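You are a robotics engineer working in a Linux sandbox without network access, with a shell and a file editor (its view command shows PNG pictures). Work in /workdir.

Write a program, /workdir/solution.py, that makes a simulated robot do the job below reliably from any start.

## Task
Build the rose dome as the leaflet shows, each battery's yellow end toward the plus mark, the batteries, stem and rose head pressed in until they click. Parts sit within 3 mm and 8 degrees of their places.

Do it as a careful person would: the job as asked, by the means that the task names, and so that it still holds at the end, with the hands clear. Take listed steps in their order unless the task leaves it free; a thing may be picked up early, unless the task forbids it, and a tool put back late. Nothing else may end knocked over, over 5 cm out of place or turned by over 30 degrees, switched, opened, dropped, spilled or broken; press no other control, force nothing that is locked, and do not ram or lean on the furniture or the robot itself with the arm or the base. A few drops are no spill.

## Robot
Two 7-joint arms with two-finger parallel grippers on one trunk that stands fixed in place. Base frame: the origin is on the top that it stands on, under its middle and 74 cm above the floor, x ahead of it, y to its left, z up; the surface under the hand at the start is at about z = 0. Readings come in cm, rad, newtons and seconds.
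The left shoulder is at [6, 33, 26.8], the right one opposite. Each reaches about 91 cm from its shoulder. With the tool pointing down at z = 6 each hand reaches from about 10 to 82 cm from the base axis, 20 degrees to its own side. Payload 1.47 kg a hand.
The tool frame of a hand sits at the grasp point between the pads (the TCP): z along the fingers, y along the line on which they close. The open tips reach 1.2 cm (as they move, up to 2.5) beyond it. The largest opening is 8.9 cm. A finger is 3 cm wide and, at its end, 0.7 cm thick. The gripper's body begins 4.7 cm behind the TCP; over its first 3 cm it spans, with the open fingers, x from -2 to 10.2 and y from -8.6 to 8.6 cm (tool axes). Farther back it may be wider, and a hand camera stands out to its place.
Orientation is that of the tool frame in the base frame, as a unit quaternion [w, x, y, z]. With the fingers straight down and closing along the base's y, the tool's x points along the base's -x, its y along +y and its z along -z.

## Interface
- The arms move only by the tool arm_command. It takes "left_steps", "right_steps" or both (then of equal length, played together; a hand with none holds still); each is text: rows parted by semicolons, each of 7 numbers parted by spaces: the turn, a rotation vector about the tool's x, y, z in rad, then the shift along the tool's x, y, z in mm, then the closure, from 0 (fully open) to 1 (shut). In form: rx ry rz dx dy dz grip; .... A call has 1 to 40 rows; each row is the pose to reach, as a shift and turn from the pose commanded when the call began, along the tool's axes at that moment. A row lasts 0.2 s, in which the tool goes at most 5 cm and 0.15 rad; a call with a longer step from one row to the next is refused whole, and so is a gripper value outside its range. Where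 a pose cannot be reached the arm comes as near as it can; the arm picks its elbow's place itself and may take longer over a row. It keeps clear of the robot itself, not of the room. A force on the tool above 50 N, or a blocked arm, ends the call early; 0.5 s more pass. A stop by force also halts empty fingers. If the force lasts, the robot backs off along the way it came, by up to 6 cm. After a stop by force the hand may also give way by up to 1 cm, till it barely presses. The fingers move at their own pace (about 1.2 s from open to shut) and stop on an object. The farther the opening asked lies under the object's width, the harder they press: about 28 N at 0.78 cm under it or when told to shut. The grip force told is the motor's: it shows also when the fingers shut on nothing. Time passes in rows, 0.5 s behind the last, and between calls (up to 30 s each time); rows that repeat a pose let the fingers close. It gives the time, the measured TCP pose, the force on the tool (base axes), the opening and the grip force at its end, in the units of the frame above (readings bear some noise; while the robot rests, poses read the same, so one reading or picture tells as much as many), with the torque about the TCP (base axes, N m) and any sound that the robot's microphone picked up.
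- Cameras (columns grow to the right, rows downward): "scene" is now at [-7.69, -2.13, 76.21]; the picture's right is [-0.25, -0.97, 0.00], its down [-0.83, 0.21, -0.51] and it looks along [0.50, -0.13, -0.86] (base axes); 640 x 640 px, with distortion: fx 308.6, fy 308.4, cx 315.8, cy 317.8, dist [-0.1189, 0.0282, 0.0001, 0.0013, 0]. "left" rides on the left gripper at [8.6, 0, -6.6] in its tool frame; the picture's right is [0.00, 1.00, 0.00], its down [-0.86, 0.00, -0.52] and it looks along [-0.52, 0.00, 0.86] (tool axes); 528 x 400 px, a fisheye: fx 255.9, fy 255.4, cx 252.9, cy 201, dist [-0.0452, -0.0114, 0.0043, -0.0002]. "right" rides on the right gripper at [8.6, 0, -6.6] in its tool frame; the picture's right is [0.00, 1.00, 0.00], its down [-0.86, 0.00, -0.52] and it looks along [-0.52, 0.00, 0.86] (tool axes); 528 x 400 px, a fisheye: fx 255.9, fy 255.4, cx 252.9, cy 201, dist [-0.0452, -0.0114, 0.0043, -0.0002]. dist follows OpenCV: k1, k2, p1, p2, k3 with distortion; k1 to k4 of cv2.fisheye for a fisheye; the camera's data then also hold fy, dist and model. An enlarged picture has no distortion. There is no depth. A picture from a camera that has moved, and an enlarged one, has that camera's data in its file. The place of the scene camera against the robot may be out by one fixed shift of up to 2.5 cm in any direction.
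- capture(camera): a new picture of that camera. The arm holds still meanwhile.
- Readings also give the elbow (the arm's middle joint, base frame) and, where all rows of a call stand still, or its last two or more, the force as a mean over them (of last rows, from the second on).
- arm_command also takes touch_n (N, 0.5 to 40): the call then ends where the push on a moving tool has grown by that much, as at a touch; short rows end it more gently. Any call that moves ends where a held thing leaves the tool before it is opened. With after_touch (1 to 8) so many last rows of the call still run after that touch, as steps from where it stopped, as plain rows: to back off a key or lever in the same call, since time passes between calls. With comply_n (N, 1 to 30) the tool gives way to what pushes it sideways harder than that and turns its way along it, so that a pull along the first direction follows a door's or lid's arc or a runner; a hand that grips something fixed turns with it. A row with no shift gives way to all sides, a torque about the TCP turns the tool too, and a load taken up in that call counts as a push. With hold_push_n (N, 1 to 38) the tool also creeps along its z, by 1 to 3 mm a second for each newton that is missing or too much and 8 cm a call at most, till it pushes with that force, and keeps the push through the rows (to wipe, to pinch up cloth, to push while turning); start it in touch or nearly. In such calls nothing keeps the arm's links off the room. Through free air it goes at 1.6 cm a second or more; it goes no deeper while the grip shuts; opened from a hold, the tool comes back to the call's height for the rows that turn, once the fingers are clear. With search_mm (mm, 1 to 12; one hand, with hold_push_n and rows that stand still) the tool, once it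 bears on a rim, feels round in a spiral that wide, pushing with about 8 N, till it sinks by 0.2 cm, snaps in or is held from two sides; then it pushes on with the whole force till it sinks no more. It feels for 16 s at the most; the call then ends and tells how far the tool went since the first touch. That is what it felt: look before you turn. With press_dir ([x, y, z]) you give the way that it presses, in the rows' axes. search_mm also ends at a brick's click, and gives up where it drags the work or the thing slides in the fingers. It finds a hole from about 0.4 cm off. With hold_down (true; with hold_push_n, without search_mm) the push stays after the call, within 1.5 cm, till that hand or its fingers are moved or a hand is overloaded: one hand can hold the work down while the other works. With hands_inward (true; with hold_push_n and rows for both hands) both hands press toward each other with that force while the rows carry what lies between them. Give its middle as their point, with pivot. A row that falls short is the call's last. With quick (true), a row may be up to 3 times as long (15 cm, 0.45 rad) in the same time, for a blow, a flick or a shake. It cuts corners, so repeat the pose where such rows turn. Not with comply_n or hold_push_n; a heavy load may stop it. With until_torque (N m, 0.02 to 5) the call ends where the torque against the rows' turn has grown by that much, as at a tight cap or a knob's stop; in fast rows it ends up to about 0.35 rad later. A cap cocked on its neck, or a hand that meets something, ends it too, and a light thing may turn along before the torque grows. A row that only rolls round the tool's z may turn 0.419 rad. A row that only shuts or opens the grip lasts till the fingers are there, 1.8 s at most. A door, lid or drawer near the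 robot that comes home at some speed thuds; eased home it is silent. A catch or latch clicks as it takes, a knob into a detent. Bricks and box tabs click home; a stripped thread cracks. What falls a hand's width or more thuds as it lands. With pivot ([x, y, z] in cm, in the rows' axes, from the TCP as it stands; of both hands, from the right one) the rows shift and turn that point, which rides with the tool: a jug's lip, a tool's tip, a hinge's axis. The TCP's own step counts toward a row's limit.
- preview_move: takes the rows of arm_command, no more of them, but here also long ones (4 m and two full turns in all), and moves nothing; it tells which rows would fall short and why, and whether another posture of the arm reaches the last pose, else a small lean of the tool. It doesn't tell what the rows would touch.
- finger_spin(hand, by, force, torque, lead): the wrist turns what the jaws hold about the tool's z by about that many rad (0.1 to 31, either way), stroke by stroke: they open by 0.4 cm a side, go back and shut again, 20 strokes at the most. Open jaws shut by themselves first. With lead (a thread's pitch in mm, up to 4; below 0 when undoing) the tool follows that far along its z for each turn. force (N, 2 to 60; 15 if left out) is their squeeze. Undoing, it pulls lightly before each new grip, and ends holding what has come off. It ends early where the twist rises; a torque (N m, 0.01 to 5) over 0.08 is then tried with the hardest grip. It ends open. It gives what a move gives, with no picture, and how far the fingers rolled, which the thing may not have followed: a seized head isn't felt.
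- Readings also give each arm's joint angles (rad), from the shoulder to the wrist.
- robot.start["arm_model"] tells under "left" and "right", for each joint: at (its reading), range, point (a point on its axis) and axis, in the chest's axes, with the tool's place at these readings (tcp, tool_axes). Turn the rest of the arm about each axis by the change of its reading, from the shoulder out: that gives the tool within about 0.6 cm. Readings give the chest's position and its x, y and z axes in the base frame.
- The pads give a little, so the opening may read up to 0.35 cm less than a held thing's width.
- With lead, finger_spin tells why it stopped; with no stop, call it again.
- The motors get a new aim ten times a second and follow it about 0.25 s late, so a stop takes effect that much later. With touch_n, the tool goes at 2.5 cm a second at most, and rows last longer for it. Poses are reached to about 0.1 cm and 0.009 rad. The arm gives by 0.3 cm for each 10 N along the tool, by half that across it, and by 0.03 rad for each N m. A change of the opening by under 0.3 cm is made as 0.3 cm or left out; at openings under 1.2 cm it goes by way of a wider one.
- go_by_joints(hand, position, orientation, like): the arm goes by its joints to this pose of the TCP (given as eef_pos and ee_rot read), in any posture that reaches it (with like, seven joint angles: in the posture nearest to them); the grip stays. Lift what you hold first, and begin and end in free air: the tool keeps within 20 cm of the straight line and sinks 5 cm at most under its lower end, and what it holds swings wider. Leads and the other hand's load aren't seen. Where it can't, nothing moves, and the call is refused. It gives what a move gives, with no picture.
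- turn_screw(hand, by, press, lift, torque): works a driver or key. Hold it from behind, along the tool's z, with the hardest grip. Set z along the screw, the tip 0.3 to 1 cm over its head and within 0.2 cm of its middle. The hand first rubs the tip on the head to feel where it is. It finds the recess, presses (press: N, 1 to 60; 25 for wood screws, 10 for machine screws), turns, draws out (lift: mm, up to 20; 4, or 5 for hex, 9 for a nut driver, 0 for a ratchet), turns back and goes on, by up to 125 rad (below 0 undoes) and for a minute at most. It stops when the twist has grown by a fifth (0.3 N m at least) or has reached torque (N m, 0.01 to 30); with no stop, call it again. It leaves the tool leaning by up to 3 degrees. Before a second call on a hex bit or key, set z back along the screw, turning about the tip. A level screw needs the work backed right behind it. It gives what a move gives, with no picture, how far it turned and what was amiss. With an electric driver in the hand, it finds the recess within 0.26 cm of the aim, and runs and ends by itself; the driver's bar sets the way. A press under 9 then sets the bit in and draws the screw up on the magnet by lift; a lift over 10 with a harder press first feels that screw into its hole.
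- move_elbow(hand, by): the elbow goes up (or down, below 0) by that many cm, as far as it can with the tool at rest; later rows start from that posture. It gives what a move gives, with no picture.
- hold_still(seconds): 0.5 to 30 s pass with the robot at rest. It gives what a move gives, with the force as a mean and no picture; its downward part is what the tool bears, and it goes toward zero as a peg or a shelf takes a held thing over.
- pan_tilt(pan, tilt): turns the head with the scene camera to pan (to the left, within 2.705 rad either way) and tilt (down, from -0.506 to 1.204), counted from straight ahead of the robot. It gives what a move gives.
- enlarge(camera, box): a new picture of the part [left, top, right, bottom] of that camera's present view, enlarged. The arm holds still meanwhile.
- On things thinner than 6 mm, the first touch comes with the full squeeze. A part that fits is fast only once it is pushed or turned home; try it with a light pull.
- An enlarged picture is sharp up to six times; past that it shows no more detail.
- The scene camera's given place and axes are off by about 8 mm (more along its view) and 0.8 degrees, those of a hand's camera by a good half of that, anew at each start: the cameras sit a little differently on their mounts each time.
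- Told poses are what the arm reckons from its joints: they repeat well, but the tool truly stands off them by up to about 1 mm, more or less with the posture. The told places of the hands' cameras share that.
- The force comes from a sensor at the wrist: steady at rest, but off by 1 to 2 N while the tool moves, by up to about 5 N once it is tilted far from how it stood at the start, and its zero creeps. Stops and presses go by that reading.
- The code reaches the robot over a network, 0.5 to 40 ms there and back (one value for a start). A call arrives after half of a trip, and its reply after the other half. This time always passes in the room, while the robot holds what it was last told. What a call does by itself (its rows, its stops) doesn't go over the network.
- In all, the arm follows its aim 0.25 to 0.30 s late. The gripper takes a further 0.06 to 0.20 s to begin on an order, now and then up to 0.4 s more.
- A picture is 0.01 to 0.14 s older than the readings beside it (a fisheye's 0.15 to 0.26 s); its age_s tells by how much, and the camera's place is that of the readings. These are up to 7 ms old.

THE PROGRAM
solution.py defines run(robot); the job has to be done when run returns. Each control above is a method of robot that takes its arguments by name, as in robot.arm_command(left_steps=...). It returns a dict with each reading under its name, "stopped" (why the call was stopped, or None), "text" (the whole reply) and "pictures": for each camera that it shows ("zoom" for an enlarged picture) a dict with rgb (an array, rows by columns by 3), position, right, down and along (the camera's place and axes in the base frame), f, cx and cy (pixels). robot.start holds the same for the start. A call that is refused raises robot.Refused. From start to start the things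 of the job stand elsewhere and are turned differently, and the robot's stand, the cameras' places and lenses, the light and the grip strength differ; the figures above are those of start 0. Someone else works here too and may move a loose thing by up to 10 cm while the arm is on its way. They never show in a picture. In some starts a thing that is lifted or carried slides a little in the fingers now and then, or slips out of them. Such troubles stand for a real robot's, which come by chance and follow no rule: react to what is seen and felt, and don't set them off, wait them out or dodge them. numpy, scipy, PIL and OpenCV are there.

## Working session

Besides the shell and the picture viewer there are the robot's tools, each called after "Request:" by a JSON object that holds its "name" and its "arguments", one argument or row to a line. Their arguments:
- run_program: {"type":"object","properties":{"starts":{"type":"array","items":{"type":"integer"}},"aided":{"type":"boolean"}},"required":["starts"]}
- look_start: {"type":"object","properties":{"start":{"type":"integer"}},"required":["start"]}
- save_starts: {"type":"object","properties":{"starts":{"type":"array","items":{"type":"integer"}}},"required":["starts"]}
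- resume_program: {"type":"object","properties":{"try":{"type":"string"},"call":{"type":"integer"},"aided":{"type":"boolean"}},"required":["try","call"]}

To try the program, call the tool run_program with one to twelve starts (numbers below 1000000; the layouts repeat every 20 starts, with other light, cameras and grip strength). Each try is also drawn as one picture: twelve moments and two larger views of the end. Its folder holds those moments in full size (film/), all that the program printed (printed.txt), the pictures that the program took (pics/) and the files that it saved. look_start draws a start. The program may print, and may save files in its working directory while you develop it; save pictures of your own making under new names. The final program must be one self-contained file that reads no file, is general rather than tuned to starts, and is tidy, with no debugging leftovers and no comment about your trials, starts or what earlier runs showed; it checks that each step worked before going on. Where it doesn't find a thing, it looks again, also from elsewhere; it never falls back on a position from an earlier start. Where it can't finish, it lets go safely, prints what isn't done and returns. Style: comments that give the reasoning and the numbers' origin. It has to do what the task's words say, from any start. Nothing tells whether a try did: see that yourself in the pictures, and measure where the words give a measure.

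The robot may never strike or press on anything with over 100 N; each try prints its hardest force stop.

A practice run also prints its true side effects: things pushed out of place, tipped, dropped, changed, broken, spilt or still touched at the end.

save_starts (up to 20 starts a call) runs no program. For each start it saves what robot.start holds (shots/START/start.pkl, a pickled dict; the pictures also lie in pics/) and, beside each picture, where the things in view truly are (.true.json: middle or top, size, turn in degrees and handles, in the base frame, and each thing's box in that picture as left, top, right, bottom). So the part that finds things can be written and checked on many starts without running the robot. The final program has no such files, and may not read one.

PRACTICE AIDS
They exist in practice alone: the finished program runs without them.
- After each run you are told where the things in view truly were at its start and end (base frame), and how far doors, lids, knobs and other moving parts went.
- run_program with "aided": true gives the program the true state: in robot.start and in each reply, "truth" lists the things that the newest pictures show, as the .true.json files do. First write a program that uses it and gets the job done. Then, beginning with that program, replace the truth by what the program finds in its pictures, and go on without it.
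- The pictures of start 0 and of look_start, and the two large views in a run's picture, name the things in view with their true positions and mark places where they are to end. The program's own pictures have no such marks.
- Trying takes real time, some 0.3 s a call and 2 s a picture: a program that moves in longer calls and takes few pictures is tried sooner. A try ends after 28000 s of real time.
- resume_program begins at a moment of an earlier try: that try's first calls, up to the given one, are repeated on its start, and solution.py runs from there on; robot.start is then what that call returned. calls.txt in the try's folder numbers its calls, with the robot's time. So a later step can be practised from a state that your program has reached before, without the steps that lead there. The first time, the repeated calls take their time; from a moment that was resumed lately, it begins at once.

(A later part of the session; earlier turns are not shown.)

View /tmp/a.png

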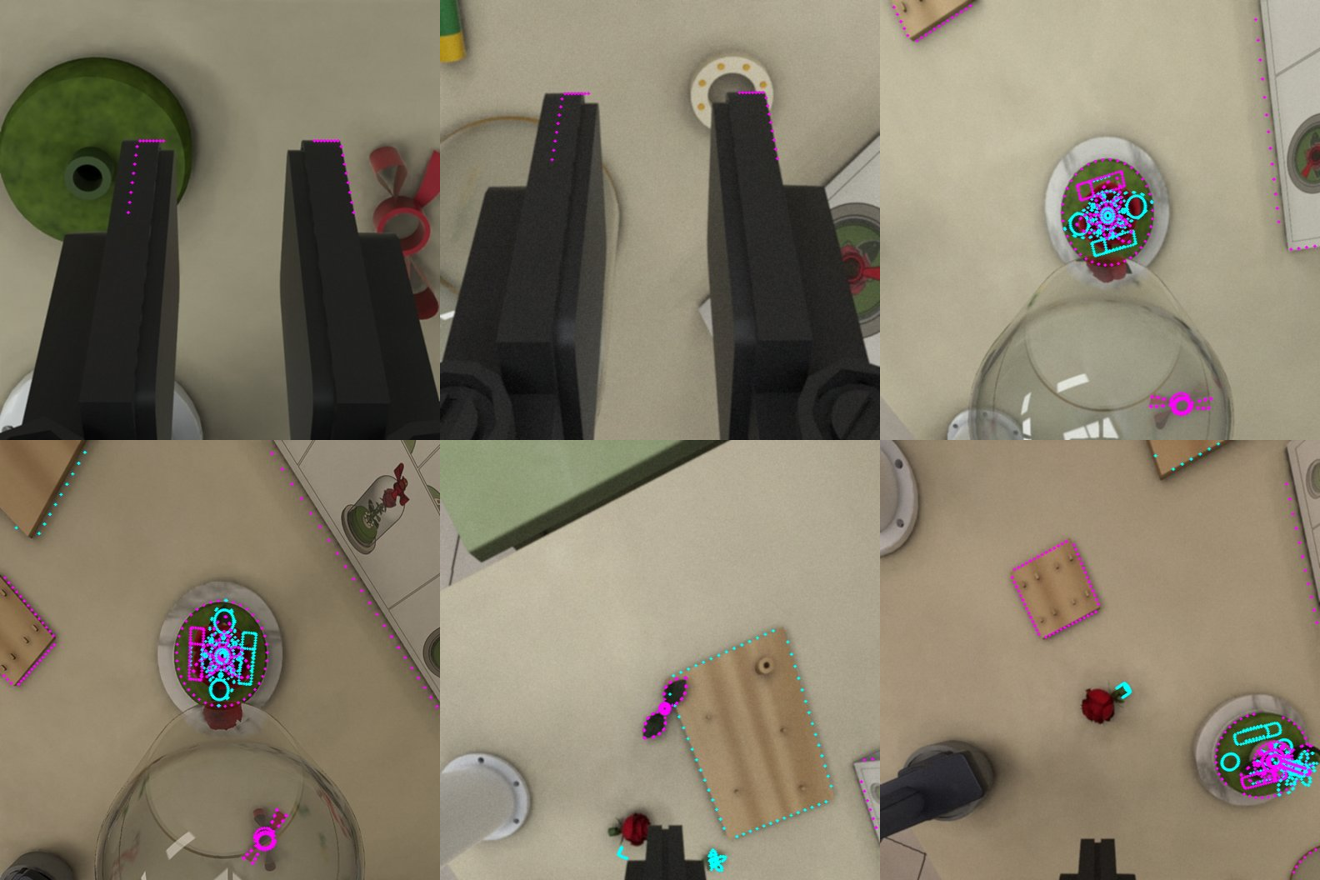

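```bash
cd /workdir; wc -l dev/*.py; cat dev/a_geom.py dev/b_arm.py
```

```text
   124 dev/a_geom.py
   409 dev/b_arm.py
   304 dev/c_cam.py
    30 dev/cal0.py
   156 dev/d_parts.py
    23 dev/dims.py
    17 dev/dims2.py
   340 dev/e_things.py
     4 dev/ed.py
   107 dev/f_table.py
    60 dev/fake.py
   186 dev/g_cell.py
   372 dev/h_job.py
    15 dev/held_test.py
    48 dev/leaf0.py
  2029 dev/lib.py
    63 dev/lib0.py
    12 dev/mont.py
    12 dev/mosaic.py
    38 dev/rose0.py
    36 dev/scan0.py
    22 dev/scan1.py
    26 dev/sum.py
   944 dev/survey_prog.py
     7 dev/truth.py
   175 dev/x_exp.py
  1392 dev/xlib.py
    31 dev/y_dev.py
  6982 total
from copy import copy
from functools import cached_property

import cv2
import numpy as np
from scipy import ndimage
from scipy.optimize import least_squares
from scipy.sparse.csgraph import dijkstra
from scipy.spatial.transform import Rotation

# ---------------------------------------------------------------- geometry

X, Y, UP = np.eye(3)
TURN = 2 * np.pi


class Trouble(Exception):
    """A step did not work out; the text says what was seen or felt."""


class Lost(Trouble):
    """A thing is not where it should be, and has to be looked for."""

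    def __init__(self, thing, near=None):
        super().__init__(f"the {thing.name} is gone from where it was")
        self.thing, self.near = thing, thing.place if near is None else near


def unit(v):
    v = np.asarray(v, float)
    return v / (np.linalg.norm(v, axis=-1, keepdims=True) + 1e-12)


def length(v):
    return np.linalg.norm(v, axis=-1)


def rot(vector):
    return Rotation.from_rotvec(vector).as_matrix()


def rotvec(matrix):
    return Rotation.from_matrix(matrix).as_rotvec()


def heading(angle):
    return np.stack([np.cos(angle), np.sin(angle), np.zeros_like(angle)], -1)


def bearing(v):
    return float(np.arctan2(v[1], v[0]))


def wrap(angle, period=TURN):
    return (angle + period / 2) % period - period / 2


def at_height(p, z):
    return np.array([p[0], p[1], z], float)


def between(a, b):
    """The shortest rotation that takes direction a to direction b."""
    a, b = unit(a), unit(b)
    axis = np.cross(a, b)
    if length(axis) < 1e-9:
        axis = np.cross(a, X if abs(a[0]) < 0.9 else Y) * 1e-9
    return rot(unit(axis * 1e6) * np.arctan2(length(axis), a @ b))


def axes_from(z, y):
    """Right-handed axes with the given z, and y as near the given y as can be."""
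    z = unit(z)
    y = unit(y - z * (z @ y))
    return np.column_stack([np.cross(y, z), y, z])


def pointing_down(camera_side, lean=0.0):
    """Tool axes: fingers down, the camera on the side with this bearing.

    With lean > 0 the hand leans toward the camera, which then looks more level.
    """
    return axes_from(-UP, np.cross(-UP, heading(camera_side))) @ rot(-lean * Y)


class Pose:
    """A place (cm) and axes (columns); a * b chains them, a(points) maps points."""

    def __init__(self, p=(0, 0, 0), R=np.eye(3)):
        self.p, self.R = np.array(p, float), np.array(R, float)

    def __mul__(self, other):
        return Pose(self(other.p), self.R @ other.R)

    def __call__(self, points):
        return np.asarray(points, float) @ self.R.T + self.p

    def inverse(self):
        return Pose(-self.R.T @ self.p, self.R.T)

    def shifted(self, by):
        return Pose(self.p + by, self.R)

    def toward(self, other, share):
        return Pose(self.p + share * (other.p - self.p),
                    self.R @ rot(share * rotvec(self.R.T @ other.R)))

    @property
    def axis(self):
        return self.R[:, 2]

    @property
    def yaw(self):
        return bearing((between(self.axis, UP) @ self.R)[:, 0])

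    @property
    def tilt(self):
        return float(np.arccos(np.clip(self.R[2, 2], -1, 1)))


def upright(p, yaw=0.0):
    return Pose(p, rot(yaw * UP))


# ---------------------------------------------------------------- the room

def cylinder(middle, radius, top, foot=-5.0):
    """Distance from points to an upright cylinder."""
    def distance(points):
        out = np.hypot(points[..., 0] - middle[0], points[..., 1] - middle[1]) - radius
        over = np.maximum(points[..., 2] - top, foot - points[..., 2])
        return np.where((out > 0) & (over > 0), np.hypot(out, over), np.maximum(out, over))
    return distance


def block(pose, half):
    """Distance from points to a box with these half sizes about pose."""
    back = pose.inverse()

    def distance(points):
        out = np.abs(back(points)) - half
        return length(np.maximum(out, 0)) + np.minimum(out.max(-1), 0)
    return distance


def balls(spheres):
    """Distance from points to a set of spheres (rows of x, y, z, radius)."""
    low, high = (spheres[:, :3] - spheres[:, 3:]).min(0), (spheres[:, :3] + spheres[:, 3:]).max(0)

    def distance(points):
        far = np.maximum(low - points, points - high).max(-1)   # enough for points well away
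        near = points[far < 12]
        square = (near ** 2).sum(1)[:, None] + (spheres[:, :3] ** 2).sum(1) - 2 * near @ spheres[:, :3].T
        far[far < 12] = (np.sqrt(np.maximum(square, 0)) - spheres[:, 3]).min(1)
        return far
    return distance


# ---------------------------------------------------------------- the arms

FULL_GAP = 8.88      # opening at closure 0; it falls linearly to 0 at closure 1
FINGER_HALF = 1.35   # half a fingertip's width; 2 cm higher up it is 1.5


def tip_reach(gap):
    """How far the tips stand beyond the TCP: they swing on 5.5 cm links, 1.2 open, 2.5 at most."""
    return np.sqrt(5.5 ** 2 - (gap / 2 - 0.9) ** 2) - 3.0


def finger_spheres(gap):
    """Spheres (tool frame) that fill both fingers: 0.7 cm thick at the end, 1.3 cm higher up."""
    tip = tip_reach(gap)
    one = [(x, gap / 2 + 0.35, tip - 0.35, 0.35) for x in (-1.2, -0.4, 0.4, 1.2)]
    one += [(x, gap / 2 + 0.65, tip - back, 0.7) for x in (-0.9, 0.9) for back in (1.6, 2.6, 3.6)]
    one = np.array(one)
    return np.vstack([one, one * [1, -1, 1, 1]])


def body_spheres(gap):
    """Spheres (tool frame) round the knuckles, the gripper's body and the camera on its strut."""
    tip = tip_reach(gap)
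    side = np.array([(0, gap / 2 + 1.6, tip - 5.0, 1.7), (0, 0.33 * gap + 4.5, tip - 7.7, 1.7),
                     (0, 3.0, -7.0, 2.8), (0, 2.0, -11.5, 3.9)])
    middle = [(0, 0, -7.0, 2.8), (0, 0, -16.5, 5.0), (9.3, 0, -7.7, 2.5), (6.0, 0, -10.5, 1.5),
              (-4.3, 0, -10.2, 2.8)]
    return np.vstack([side, side * [1, -1, 1, 1], middle])


class Chain:
    """One arm's kinematics, for many postures at once, from the robot's own arm model."""

    def __init__(self, model, chest):
        self.at = np.array(model["at"])
        self.low, self.high = np.array(model["range"]).T
        self.points = chest(model["point"])
        self.axes = unit(np.array(model["axis"]) @ chest.R.T)
        self.tool = chest * Pose(model["tcp"], Rotation.from_matrix(
            np.array(model["tool_axes"]).T).as_matrix())
        self.cross = np.array([np.cross(np.eye(3), a) for a in self.axes])
        self.shoulder = self.points[0]

    def forward(self, q):
        """TCP places, tool axes, and each joint's point and axis, for postures q (n, 7)."""
        n = len(q)
        R, t = np.tile(np.eye(3), (n, 1, 1)), np.zeros((n, 3))
        points, axes = np.empty((n, 7, 3)), np.empty((n, 7, 3))
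        sin, cos = np.sin(q - self.at), np.cos(q - self.at)
        for j, K in enumerate(self.cross):
            points[:, j], axes[:, j] = R @ self.points[j] + t, R @ self.axes[j]
            R = R @ (np.eye(3) + sin[:, j, None, None] * K + (1 - cos[:, j, None, None]) * (K @ K))
            t = points[:, j] - R @ self.points[j]
        return R @ self.tool.p + t, R @ self.tool.R, points, axes

    def pose(self, q):
        p, R = self.forward(q[None])[:2]
        return Pose(p[0], R[0])

    def solve(self, p, R, q, rounds=25):
        """Damped least squares from postures q to poses (p, R); gives postures and which arrived."""
        q = q.copy()
        for i in range(rounds + 1):
            tcp, tool, points, axes = self.forward(q)
            # 20 cm per rad weighs turns like shifts at about a hand's length.
            error = np.hstack([(p - tcp) / 20, rotvec(R @ tool.transpose(0, 2, 1))])
            if i == rounds:
                return q, length(error) < 0.01
            J = np.concatenate([np.cross(axes, tcp[:, None] - points) / 20, axes], 2)
            gain = np.linalg.solve(J.transpose(0, 2, 1) @ J + 0.003 * np.eye(6), error[..., None])
            step = (J @ gain)[..., 0]
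            step *= np.minimum(1, 0.5 / (np.abs(step).max(1, keepdims=True) + 1e-9))
            q = np.clip(q + step, self.low + 0.12, self.high - 0.12)

    def seeds(self, p):
        """Elbow-up postures that face p, with a spread of elbow swings and wrist turns."""
        face = np.sign(self.axes[0, 2]) * bearing(p - self.shoulder)
        return np.array([[face - 0.6 * swing, 0.0, swing, 1.3, wrist, 1.2, roll]
                         for swing, wrist in ((0, 0), (0.9, 0), (-0.9, 0), (0, 1.5), (0, -1.5))
                         for roll in (-1.6, 1.6)])

    def link_spheres(self, points, axes):
        """Spheres (n, k, 4) round the upper arm (the first four), the forearm and the wrist."""
        shoulder, bend, elbow, wrist, flange = (points[:, j] for j in (1, 2, 3, 4, 6))
        along = axes[:, 4] * np.sign(((wrist - elbow) * axes[:, 4]).sum(1, keepdims=True))
        rows = [(shoulder + (bend - shoulder) * s, 7.0) for s in (0.25, 0.5, 0.75)] + [(elbow, 8.0)]
        rows += [(wrist - along * back, 6.0) for back in (30, 22, 15, 8, 0)]
        rows += [((wrist + flange) / 2, 6.0), (flange, 4.5)]
        return np.stack([np.column_stack([c, np.full(len(c), r)]) for c, r in rows], 1)


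def placed(p, R, spheres):
    """Spheres given in a frame, for n poses (p, R) of that frame: (n, k, 4)."""
    centres = spheres[:, :3] @ R.transpose(0, 2, 1) + p[:, None]
    return np.concatenate([centres, np.broadcast_to(spheres[:, 3:], (*centres.shape[:2], 1))], 2)


def room_left(spheres, obstacles):
    """The least free room (n,) between each set of spheres (n, k, 4) and the obstacles."""
    least = np.full(len(spheres), 50.0)
    for distance in obstacles:
        least = np.minimum(least, (distance(spheres[..., :3]) - spheres[..., 3]).min(1))
    return least


class Hand:
    """One arm with its gripper and camera: plans moves clear of the room and carries them out."""

    def __init__(self, cell, name):
        self.cell, self.robot, self.name = cell, cell.robot, name
        start = cell.robot.start
        chest = Pose(start["chest position"], np.array(start["chest axes"]).T)
        self.chain = Chain(start["arm_model"][name], chest)
        self.aim = self.pose          # the commanded pose, from which rows count
        self.closure = 0.0
        self.part = None              # what it holds,
        self.held = None              # and that part's pose in the tool frame
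        self.mount = Pose()           # the camera's true pose in its told frame
        self.lens = View(start["pictures"][name])
        self.camera = self.pose.inverse() * self.lens.told   # as told, in the tool frame

    def reading(self, what):
        return self.cell.last[f"{self.name}_{what}"]

    @property
    def pose(self):
        w, x, y, z = self.reading("ee_rot")
        return Pose(self.reading("eef_pos"), Rotation.from_quat([x, y, z, w]).as_matrix())

    @property
    def q(self):
        return np.array(self.reading("joint angles"))

    @property
    def gap(self):
        return self.reading("finger_gap")

    @property
    def force(self):
        return np.array(self.reading("wrist_force"))

    @property
    def other(self):
        return next(hand for hand in self.cell.hands if hand is not self)

    @property
    def load(self):
        """Spheres round what is held, in the tool frame."""
        return self.part.spheres(self.held) if self.part else np.zeros((0, 4))

    # ---- planning

    def spheres(self):
        """Spheres round the arm from the shoulder out, with the margin that the robot keeps between arms."""
        p, R, points, axes = self.chain.forward(self.q[None])
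        tool = np.vstack([body_spheres(self.gap), finger_spheres(self.gap)[::3], self.load])
        arm = np.vstack([[*self.chain.shoulder, 7.5], self.chain.link_spheres(points, axes)[0]])
        return np.vstack([arm + [0, 0, 0, 2.5], placed(p, R, tool)[0] + [0, 0, 0, 1.0]])

    def room(self, q, gap, ignore=(), other=True, fingers=True):
        """Free room in cm round the arm, and what it holds, in each of the postures q."""
        p, R, points, axes = self.chain.forward(q)
        links = self.chain.link_spheres(points, axes)
        tool = placed(p, R, np.vstack([body_spheres(gap)] + [finger_spheres(gap), self.load] * fingers))
        around = self.cell.obstacles(ignore) + [self.other.column(), balls(self.other.spheres()[:None if other else 1])]
        far = np.concatenate([links[:, 5:], tool], 1)
        to_upper_arm = length(far[:, 2:, None, :3] - links[:, None, :3, :3]) - far[:, 2:, None, 3] - 6.5
        return np.minimum.reduce([room_left(links[:, :5], around), to_upper_arm.min((1, 2)),
                                  room_left(far, around + [self.column()])])

    def column(self):
        """The arm's own foot and shoulder: 6.5 cm in radius, 7 cm higher than the joint."""
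        return cylinder(self.chain.shoulder, 6.5, self.chain.shoulder[2] + 7)

    def postures(self, ways, gap, touched=None, other=True, need=0.8):
        """For each way (a list of poses gone through in straight lines): cost and first posture.

        The cost is infinite where no posture follows the way with the needed room to spare.
        It prefers room, joints far from their ends, a plain elbow and a short trip.
        touched: the way ends with the fingers at these things, which then don't count.
        """
        chain = self.chain
        seeds = [np.vstack([chain.seeds(way[0].p), self.q]) for way in ways]
        q, owner = np.vstack(seeds), np.repeat(np.arange(len(ways)), len(seeds[0]))
        room, edge, first = np.full(len(q), 50.0), np.full(len(q), 9.0), q
        for k in range(len(ways[0])):
            p, R = np.array([way[k].p for way in ways]), np.array([way[k].R for way in ways])
            before = q
            q, ok = chain.solve(p[owner], R[owner], q, 10 if k else 25)
            if k:
                ok &= np.abs(q - before).max(1) < 1.0
            else:
                first = q
            q, first, owner, room, edge = q[ok], first[ok], owner[ok], room[ok], edge[ok]
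            if not len(q):
                break
            at_work = touched is not None and k == len(ways[0]) - 1
            room = np.minimum(room, self.room(q, gap, touched if at_work else (), other, not at_work))
            edge = np.minimum(edge, np.minimum(q - chain.low, chain.high - q).min(1))
        cost = (0.6 * np.maximum(0, 4 - room) + 5 * np.maximum(0, 0.45 - edge)
                + 0.5 * np.abs(first[:, 2]) + 0.3 * np.abs(first[:, 4])
                + 1.5 * np.maximum(0, 0.5 - np.abs(first[:, 5]))
                + 0.15 * length((first - self.q) * [1, 1, 1, 1, 1, 1, 0.6]))
        cost[room < need] = np.inf
        costs, best = np.full(len(ways), np.inf), np.zeros((len(ways), 7))
        for i in np.argsort(-cost):
            costs[owner[i]], best[owner[i]] = cost[i], first[i]
        return costs, best

    def route(self, goal):
        """Postures to pass on the way to the posture goal, joined by straight joint moves."""
        start, chain = self.q, self.chain
        ends = self.room(np.array([start, goal]), self.gap)
        # A heavy part hangs from its knob: tilted, it would turn in the fingers.
        plumb = self.held.axis if self.part and self.part.heavy else None

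        def free(a, b):
            q = np.linspace(a, b, int(np.abs(b - a).max() / 0.04) + 2)
            p, R = chain.forward(q)[:2]
            # 2.5 cm of room on the way; near an end that has less, as much as it has.
            need = np.minimum.reduce([np.full(len(q), 2.5)] + [
                room - 0.3 + 4 * np.abs(q - end).max(1) for room, end in zip(ends, (start, goal))])
            level = plumb is None or (R[:, 2] @ plumb).min() > np.cos(0.2)
            return level and bool((self.room(q, self.gap) >= need).all())

        if free(start, goal):
            return [goal]
        # Stations: each end raised, and postures in between raised and drawn in at random.
        random = np.random.default_rng(0)
        lifts = np.array([6.0, 14.0, 24.0])
        share = np.concatenate([np.zeros(3), np.ones(3), random.uniform(0, 1, 70)])
        q = start + share[:, None] * (goal - start)
        q[6:] += random.normal(0, 0.35, (70, 7)) * [1, 0.3, 0.5, 0.3, 0.3, 0.3, 1]
        p, R = chain.forward(q)[:2]
        p[:, 2] += np.concatenate([lifts, lifts, random.uniform(0, 28, 70)])
        if plumb is not None:
            R = np.array([between(r @ plumb, UP) @ r for r in R])
        q, ok = chain.solve(p, R, q)
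        q = q[ok & (self.room(q, self.gap) > 2.5)]
        nodes = np.vstack([start, goal, q])
        span = length((nodes[:, None] - nodes) * [1.5, 1.5, 1, 1, 0.6, 0.6, 0.4]) + 0.3
        checked = set()
        for _ in range(400):   # shortest path first; an edge is only checked when it is used
            reach, before = dijkstra(span, indices=1, return_predecessors=True)
            if not np.isfinite(reach[0]):
                break
            path = [0]
            while path[-1] != 1:
                path.append(before[path[-1]])
            for a, b in zip(path, path[1:]):
                if (a, b) not in checked and not free(nodes[a], nodes[b]):
                    span[a, b] = span[b, a] = np.inf
                    break
                checked.add((a, b))
            else:
                return list(nodes[path[1:]])
        return None

    # ---- moving

    def travel(self, pose, posture):
        """Go by joints through free air to pose, in this posture. False if no way is found."""
        route = self.route(posture)
        if route is None:
            return False
        legs = []
        for a, b in zip([self.q] + route, route):
            # Legs that stay near their chord leave the robot no reason to pick its own detour.
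            for n in range(1, 9):
                p = self.chain.forward(np.linspace(a, b, 2 * n + 1))[0]
                if (length(p[1::2] - (p[:-1:2] + p[2::2]) / 2).max() < 8
                        and (np.minimum(p[:-1:2, 2], p[2::2, 2]) - p[1::2, 2]).max() < 2.5):
                    break
            legs += list(np.linspace(a, b, n + 1)[1:])
        for q in legs:
            if not self.leg(pose if q is legs[-1] else self.chain.pose(q), q):
                return False
        return True

    def leg(self, pose, posture):
        x, y, z, w = Rotation.from_matrix(pose.R).as_quat()
        try:
            self.cell.note(self.robot.go_by_joints(
                hand=self.name, position=[float(v) for v in pose.p],
                orientation=[float(v) for v in (w, x, y, z)], like=[float(v) for v in posture]))
        except self.robot.Refused:
            log("refused", self.name, self.pose.p, pose.p, self.q, posture)   #D
            # The tool can still be led along the same way in rows, unless the wrist has to flip.
            if np.abs(posture - self.q)[[2, 4]].max() > 1.5:
                return False
            way = [self.chain.pose(q) for q in np.linspace(self.q, posture, 13)[1:-1]]
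            return self.follow(way + [pose], step=4.0) is None
        arrived = not self.cell.last["stopped"] and length(self.pose.p - pose.p) < 0.6
        if not arrived: log("TRAVEL STOPPED", self.name, self.cell.last["stopped"], self.pose.p, pose.p)   #D
        self.aim = pose if arrived else self.pose
        return arrived

    def go(self, ways, extra=0.0, **how):
        """Travel to the start of the best of these ways; gives its number, or None."""
        costs, postures = self.postures(ways, self.gap, **how)
        costs = costs + extra
        for i in np.argsort(costs)[:4]:
            if np.isfinite(costs[i]) and self.travel(ways[i][0], postures[i]):
                return i
        return None

    def send(self, poses, **options):
        """One call with these poses as its rows; gives why it stopped early, or None."""
        steps = [self.aim.inverse() * pose for pose in poses]
        rows = [" ".join(f"{v:.4f}" for v in (*rotvec(s.R), *(10 * s.p), self.closure)) for s in steps]
        self.cell.note(self.robot.arm_command(**{f"{self.name}_steps": ";".join(rows)}, **options))
        stopped = self.cell.last["stopped"]
        if stopped and "as much as was asked" not in stopped: log("STOP", self.pose.p, poses[-1].p, self.q, self.room(self.q[None], self.gap), stopped)   #D
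        # After a stop or a push, the robot counts from where the tool is.
        self.aim = self.pose if stopped or "hold_push_n" in options else poses[-1]
        return stopped

    def follow(self, way, step=2.5, **options):
        """Move through these poses, at most step cm a row; gives why it stopped early, or None."""
        poses = []
        for a, b in zip([self.aim] + way, way):
            turn = length(rotvec(a.R.T @ b.R))
            n = int(np.ceil(max(length(b.p - a.p) / step, turn / 0.12, 1)))
            poses += [a.toward(b, i / n) for i in range(1, n + 1)]
        for i in range(0, len(poses), 40):
            stopped = self.send(poses[i:i + 40], **options)
            if stopped:
                return stopped
            if length(self.pose.p - self.aim.p) > 0.6:
                log("SHORT", self.pose.p, self.aim.p, self.q, self.room(self.q[None], self.gap), self.force, [l for l in self.cell.last["text"].split("\n") if not l.startswith(("left_","right_","chest","head"))])   #D
                self.aim = self.pose   # the robot has given up the pose that it could not reach
                return "the pose is out of reach"
        return None

    def glide(self, *way, **options):
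        """Move through free air, where nothing should stop the hand."""
        stopped = self.follow(list(way), **options)
        if stopped:
            raise Trouble(f"the {self.name} hand was stopped on its way: {stopped}")

    def set_gap(self, gap):
        self.closure = float(np.clip(1 - gap / FULL_GAP, 0, 1))
        self.send([self.aim])

    # ---- looking

    def screen(self):
        """What hides things from the camera: the fingers at their opening, and the load."""
        return self.gap, np.zeros((0, 4)) if self.part and self.part.clear else self.load

    def shot(self, point, radius):
        """An enlarged picture of what lies within radius cm of point."""
        # A picture is up to 0.26 s older than its readings, so the arm has to have come to rest.
        self.cell.note(self.robot.hold_still(seconds=0.5))
        tool = self.pose
        camera = tool * self.camera * self.mount
        middle = self.lens.pixels(point, camera)
        # Six times is the most that an enlargement gains.
        half = np.clip(self.lens.focal[0] * np.arctan(radius / length(point - camera.p)),
                       self.lens.size[0] / 12, self.lens.size[1] / 2)
        middle = np.clip(middle, half, self.lens.size - half)
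        box = [int(v) for v in (*(middle - half), *(middle + half))]
        picture = self.robot.enlarge(camera=self.name, box=box)["pictures"]["zoom"]
        return View(picture, self.mount, tool, *self.screen())

    def vantage(self, tool, points):
        """The pose tool, moved to or from its camera's side till the most of the points show."""
        view = copy(self.lens)
        view.gap, view.load = self.screen()

        def merit(pose):
            view.tool, view.camera = pose, pose * self.camera
            return view.shows(points).mean() - 0.012 * length(pose.p - tool.p)
        side = heading(bearing(tool.R[:, 0]))
        return max((tool.shifted(by * side) for by in np.arange(-12, 12.1, 2)), key=merit)
```

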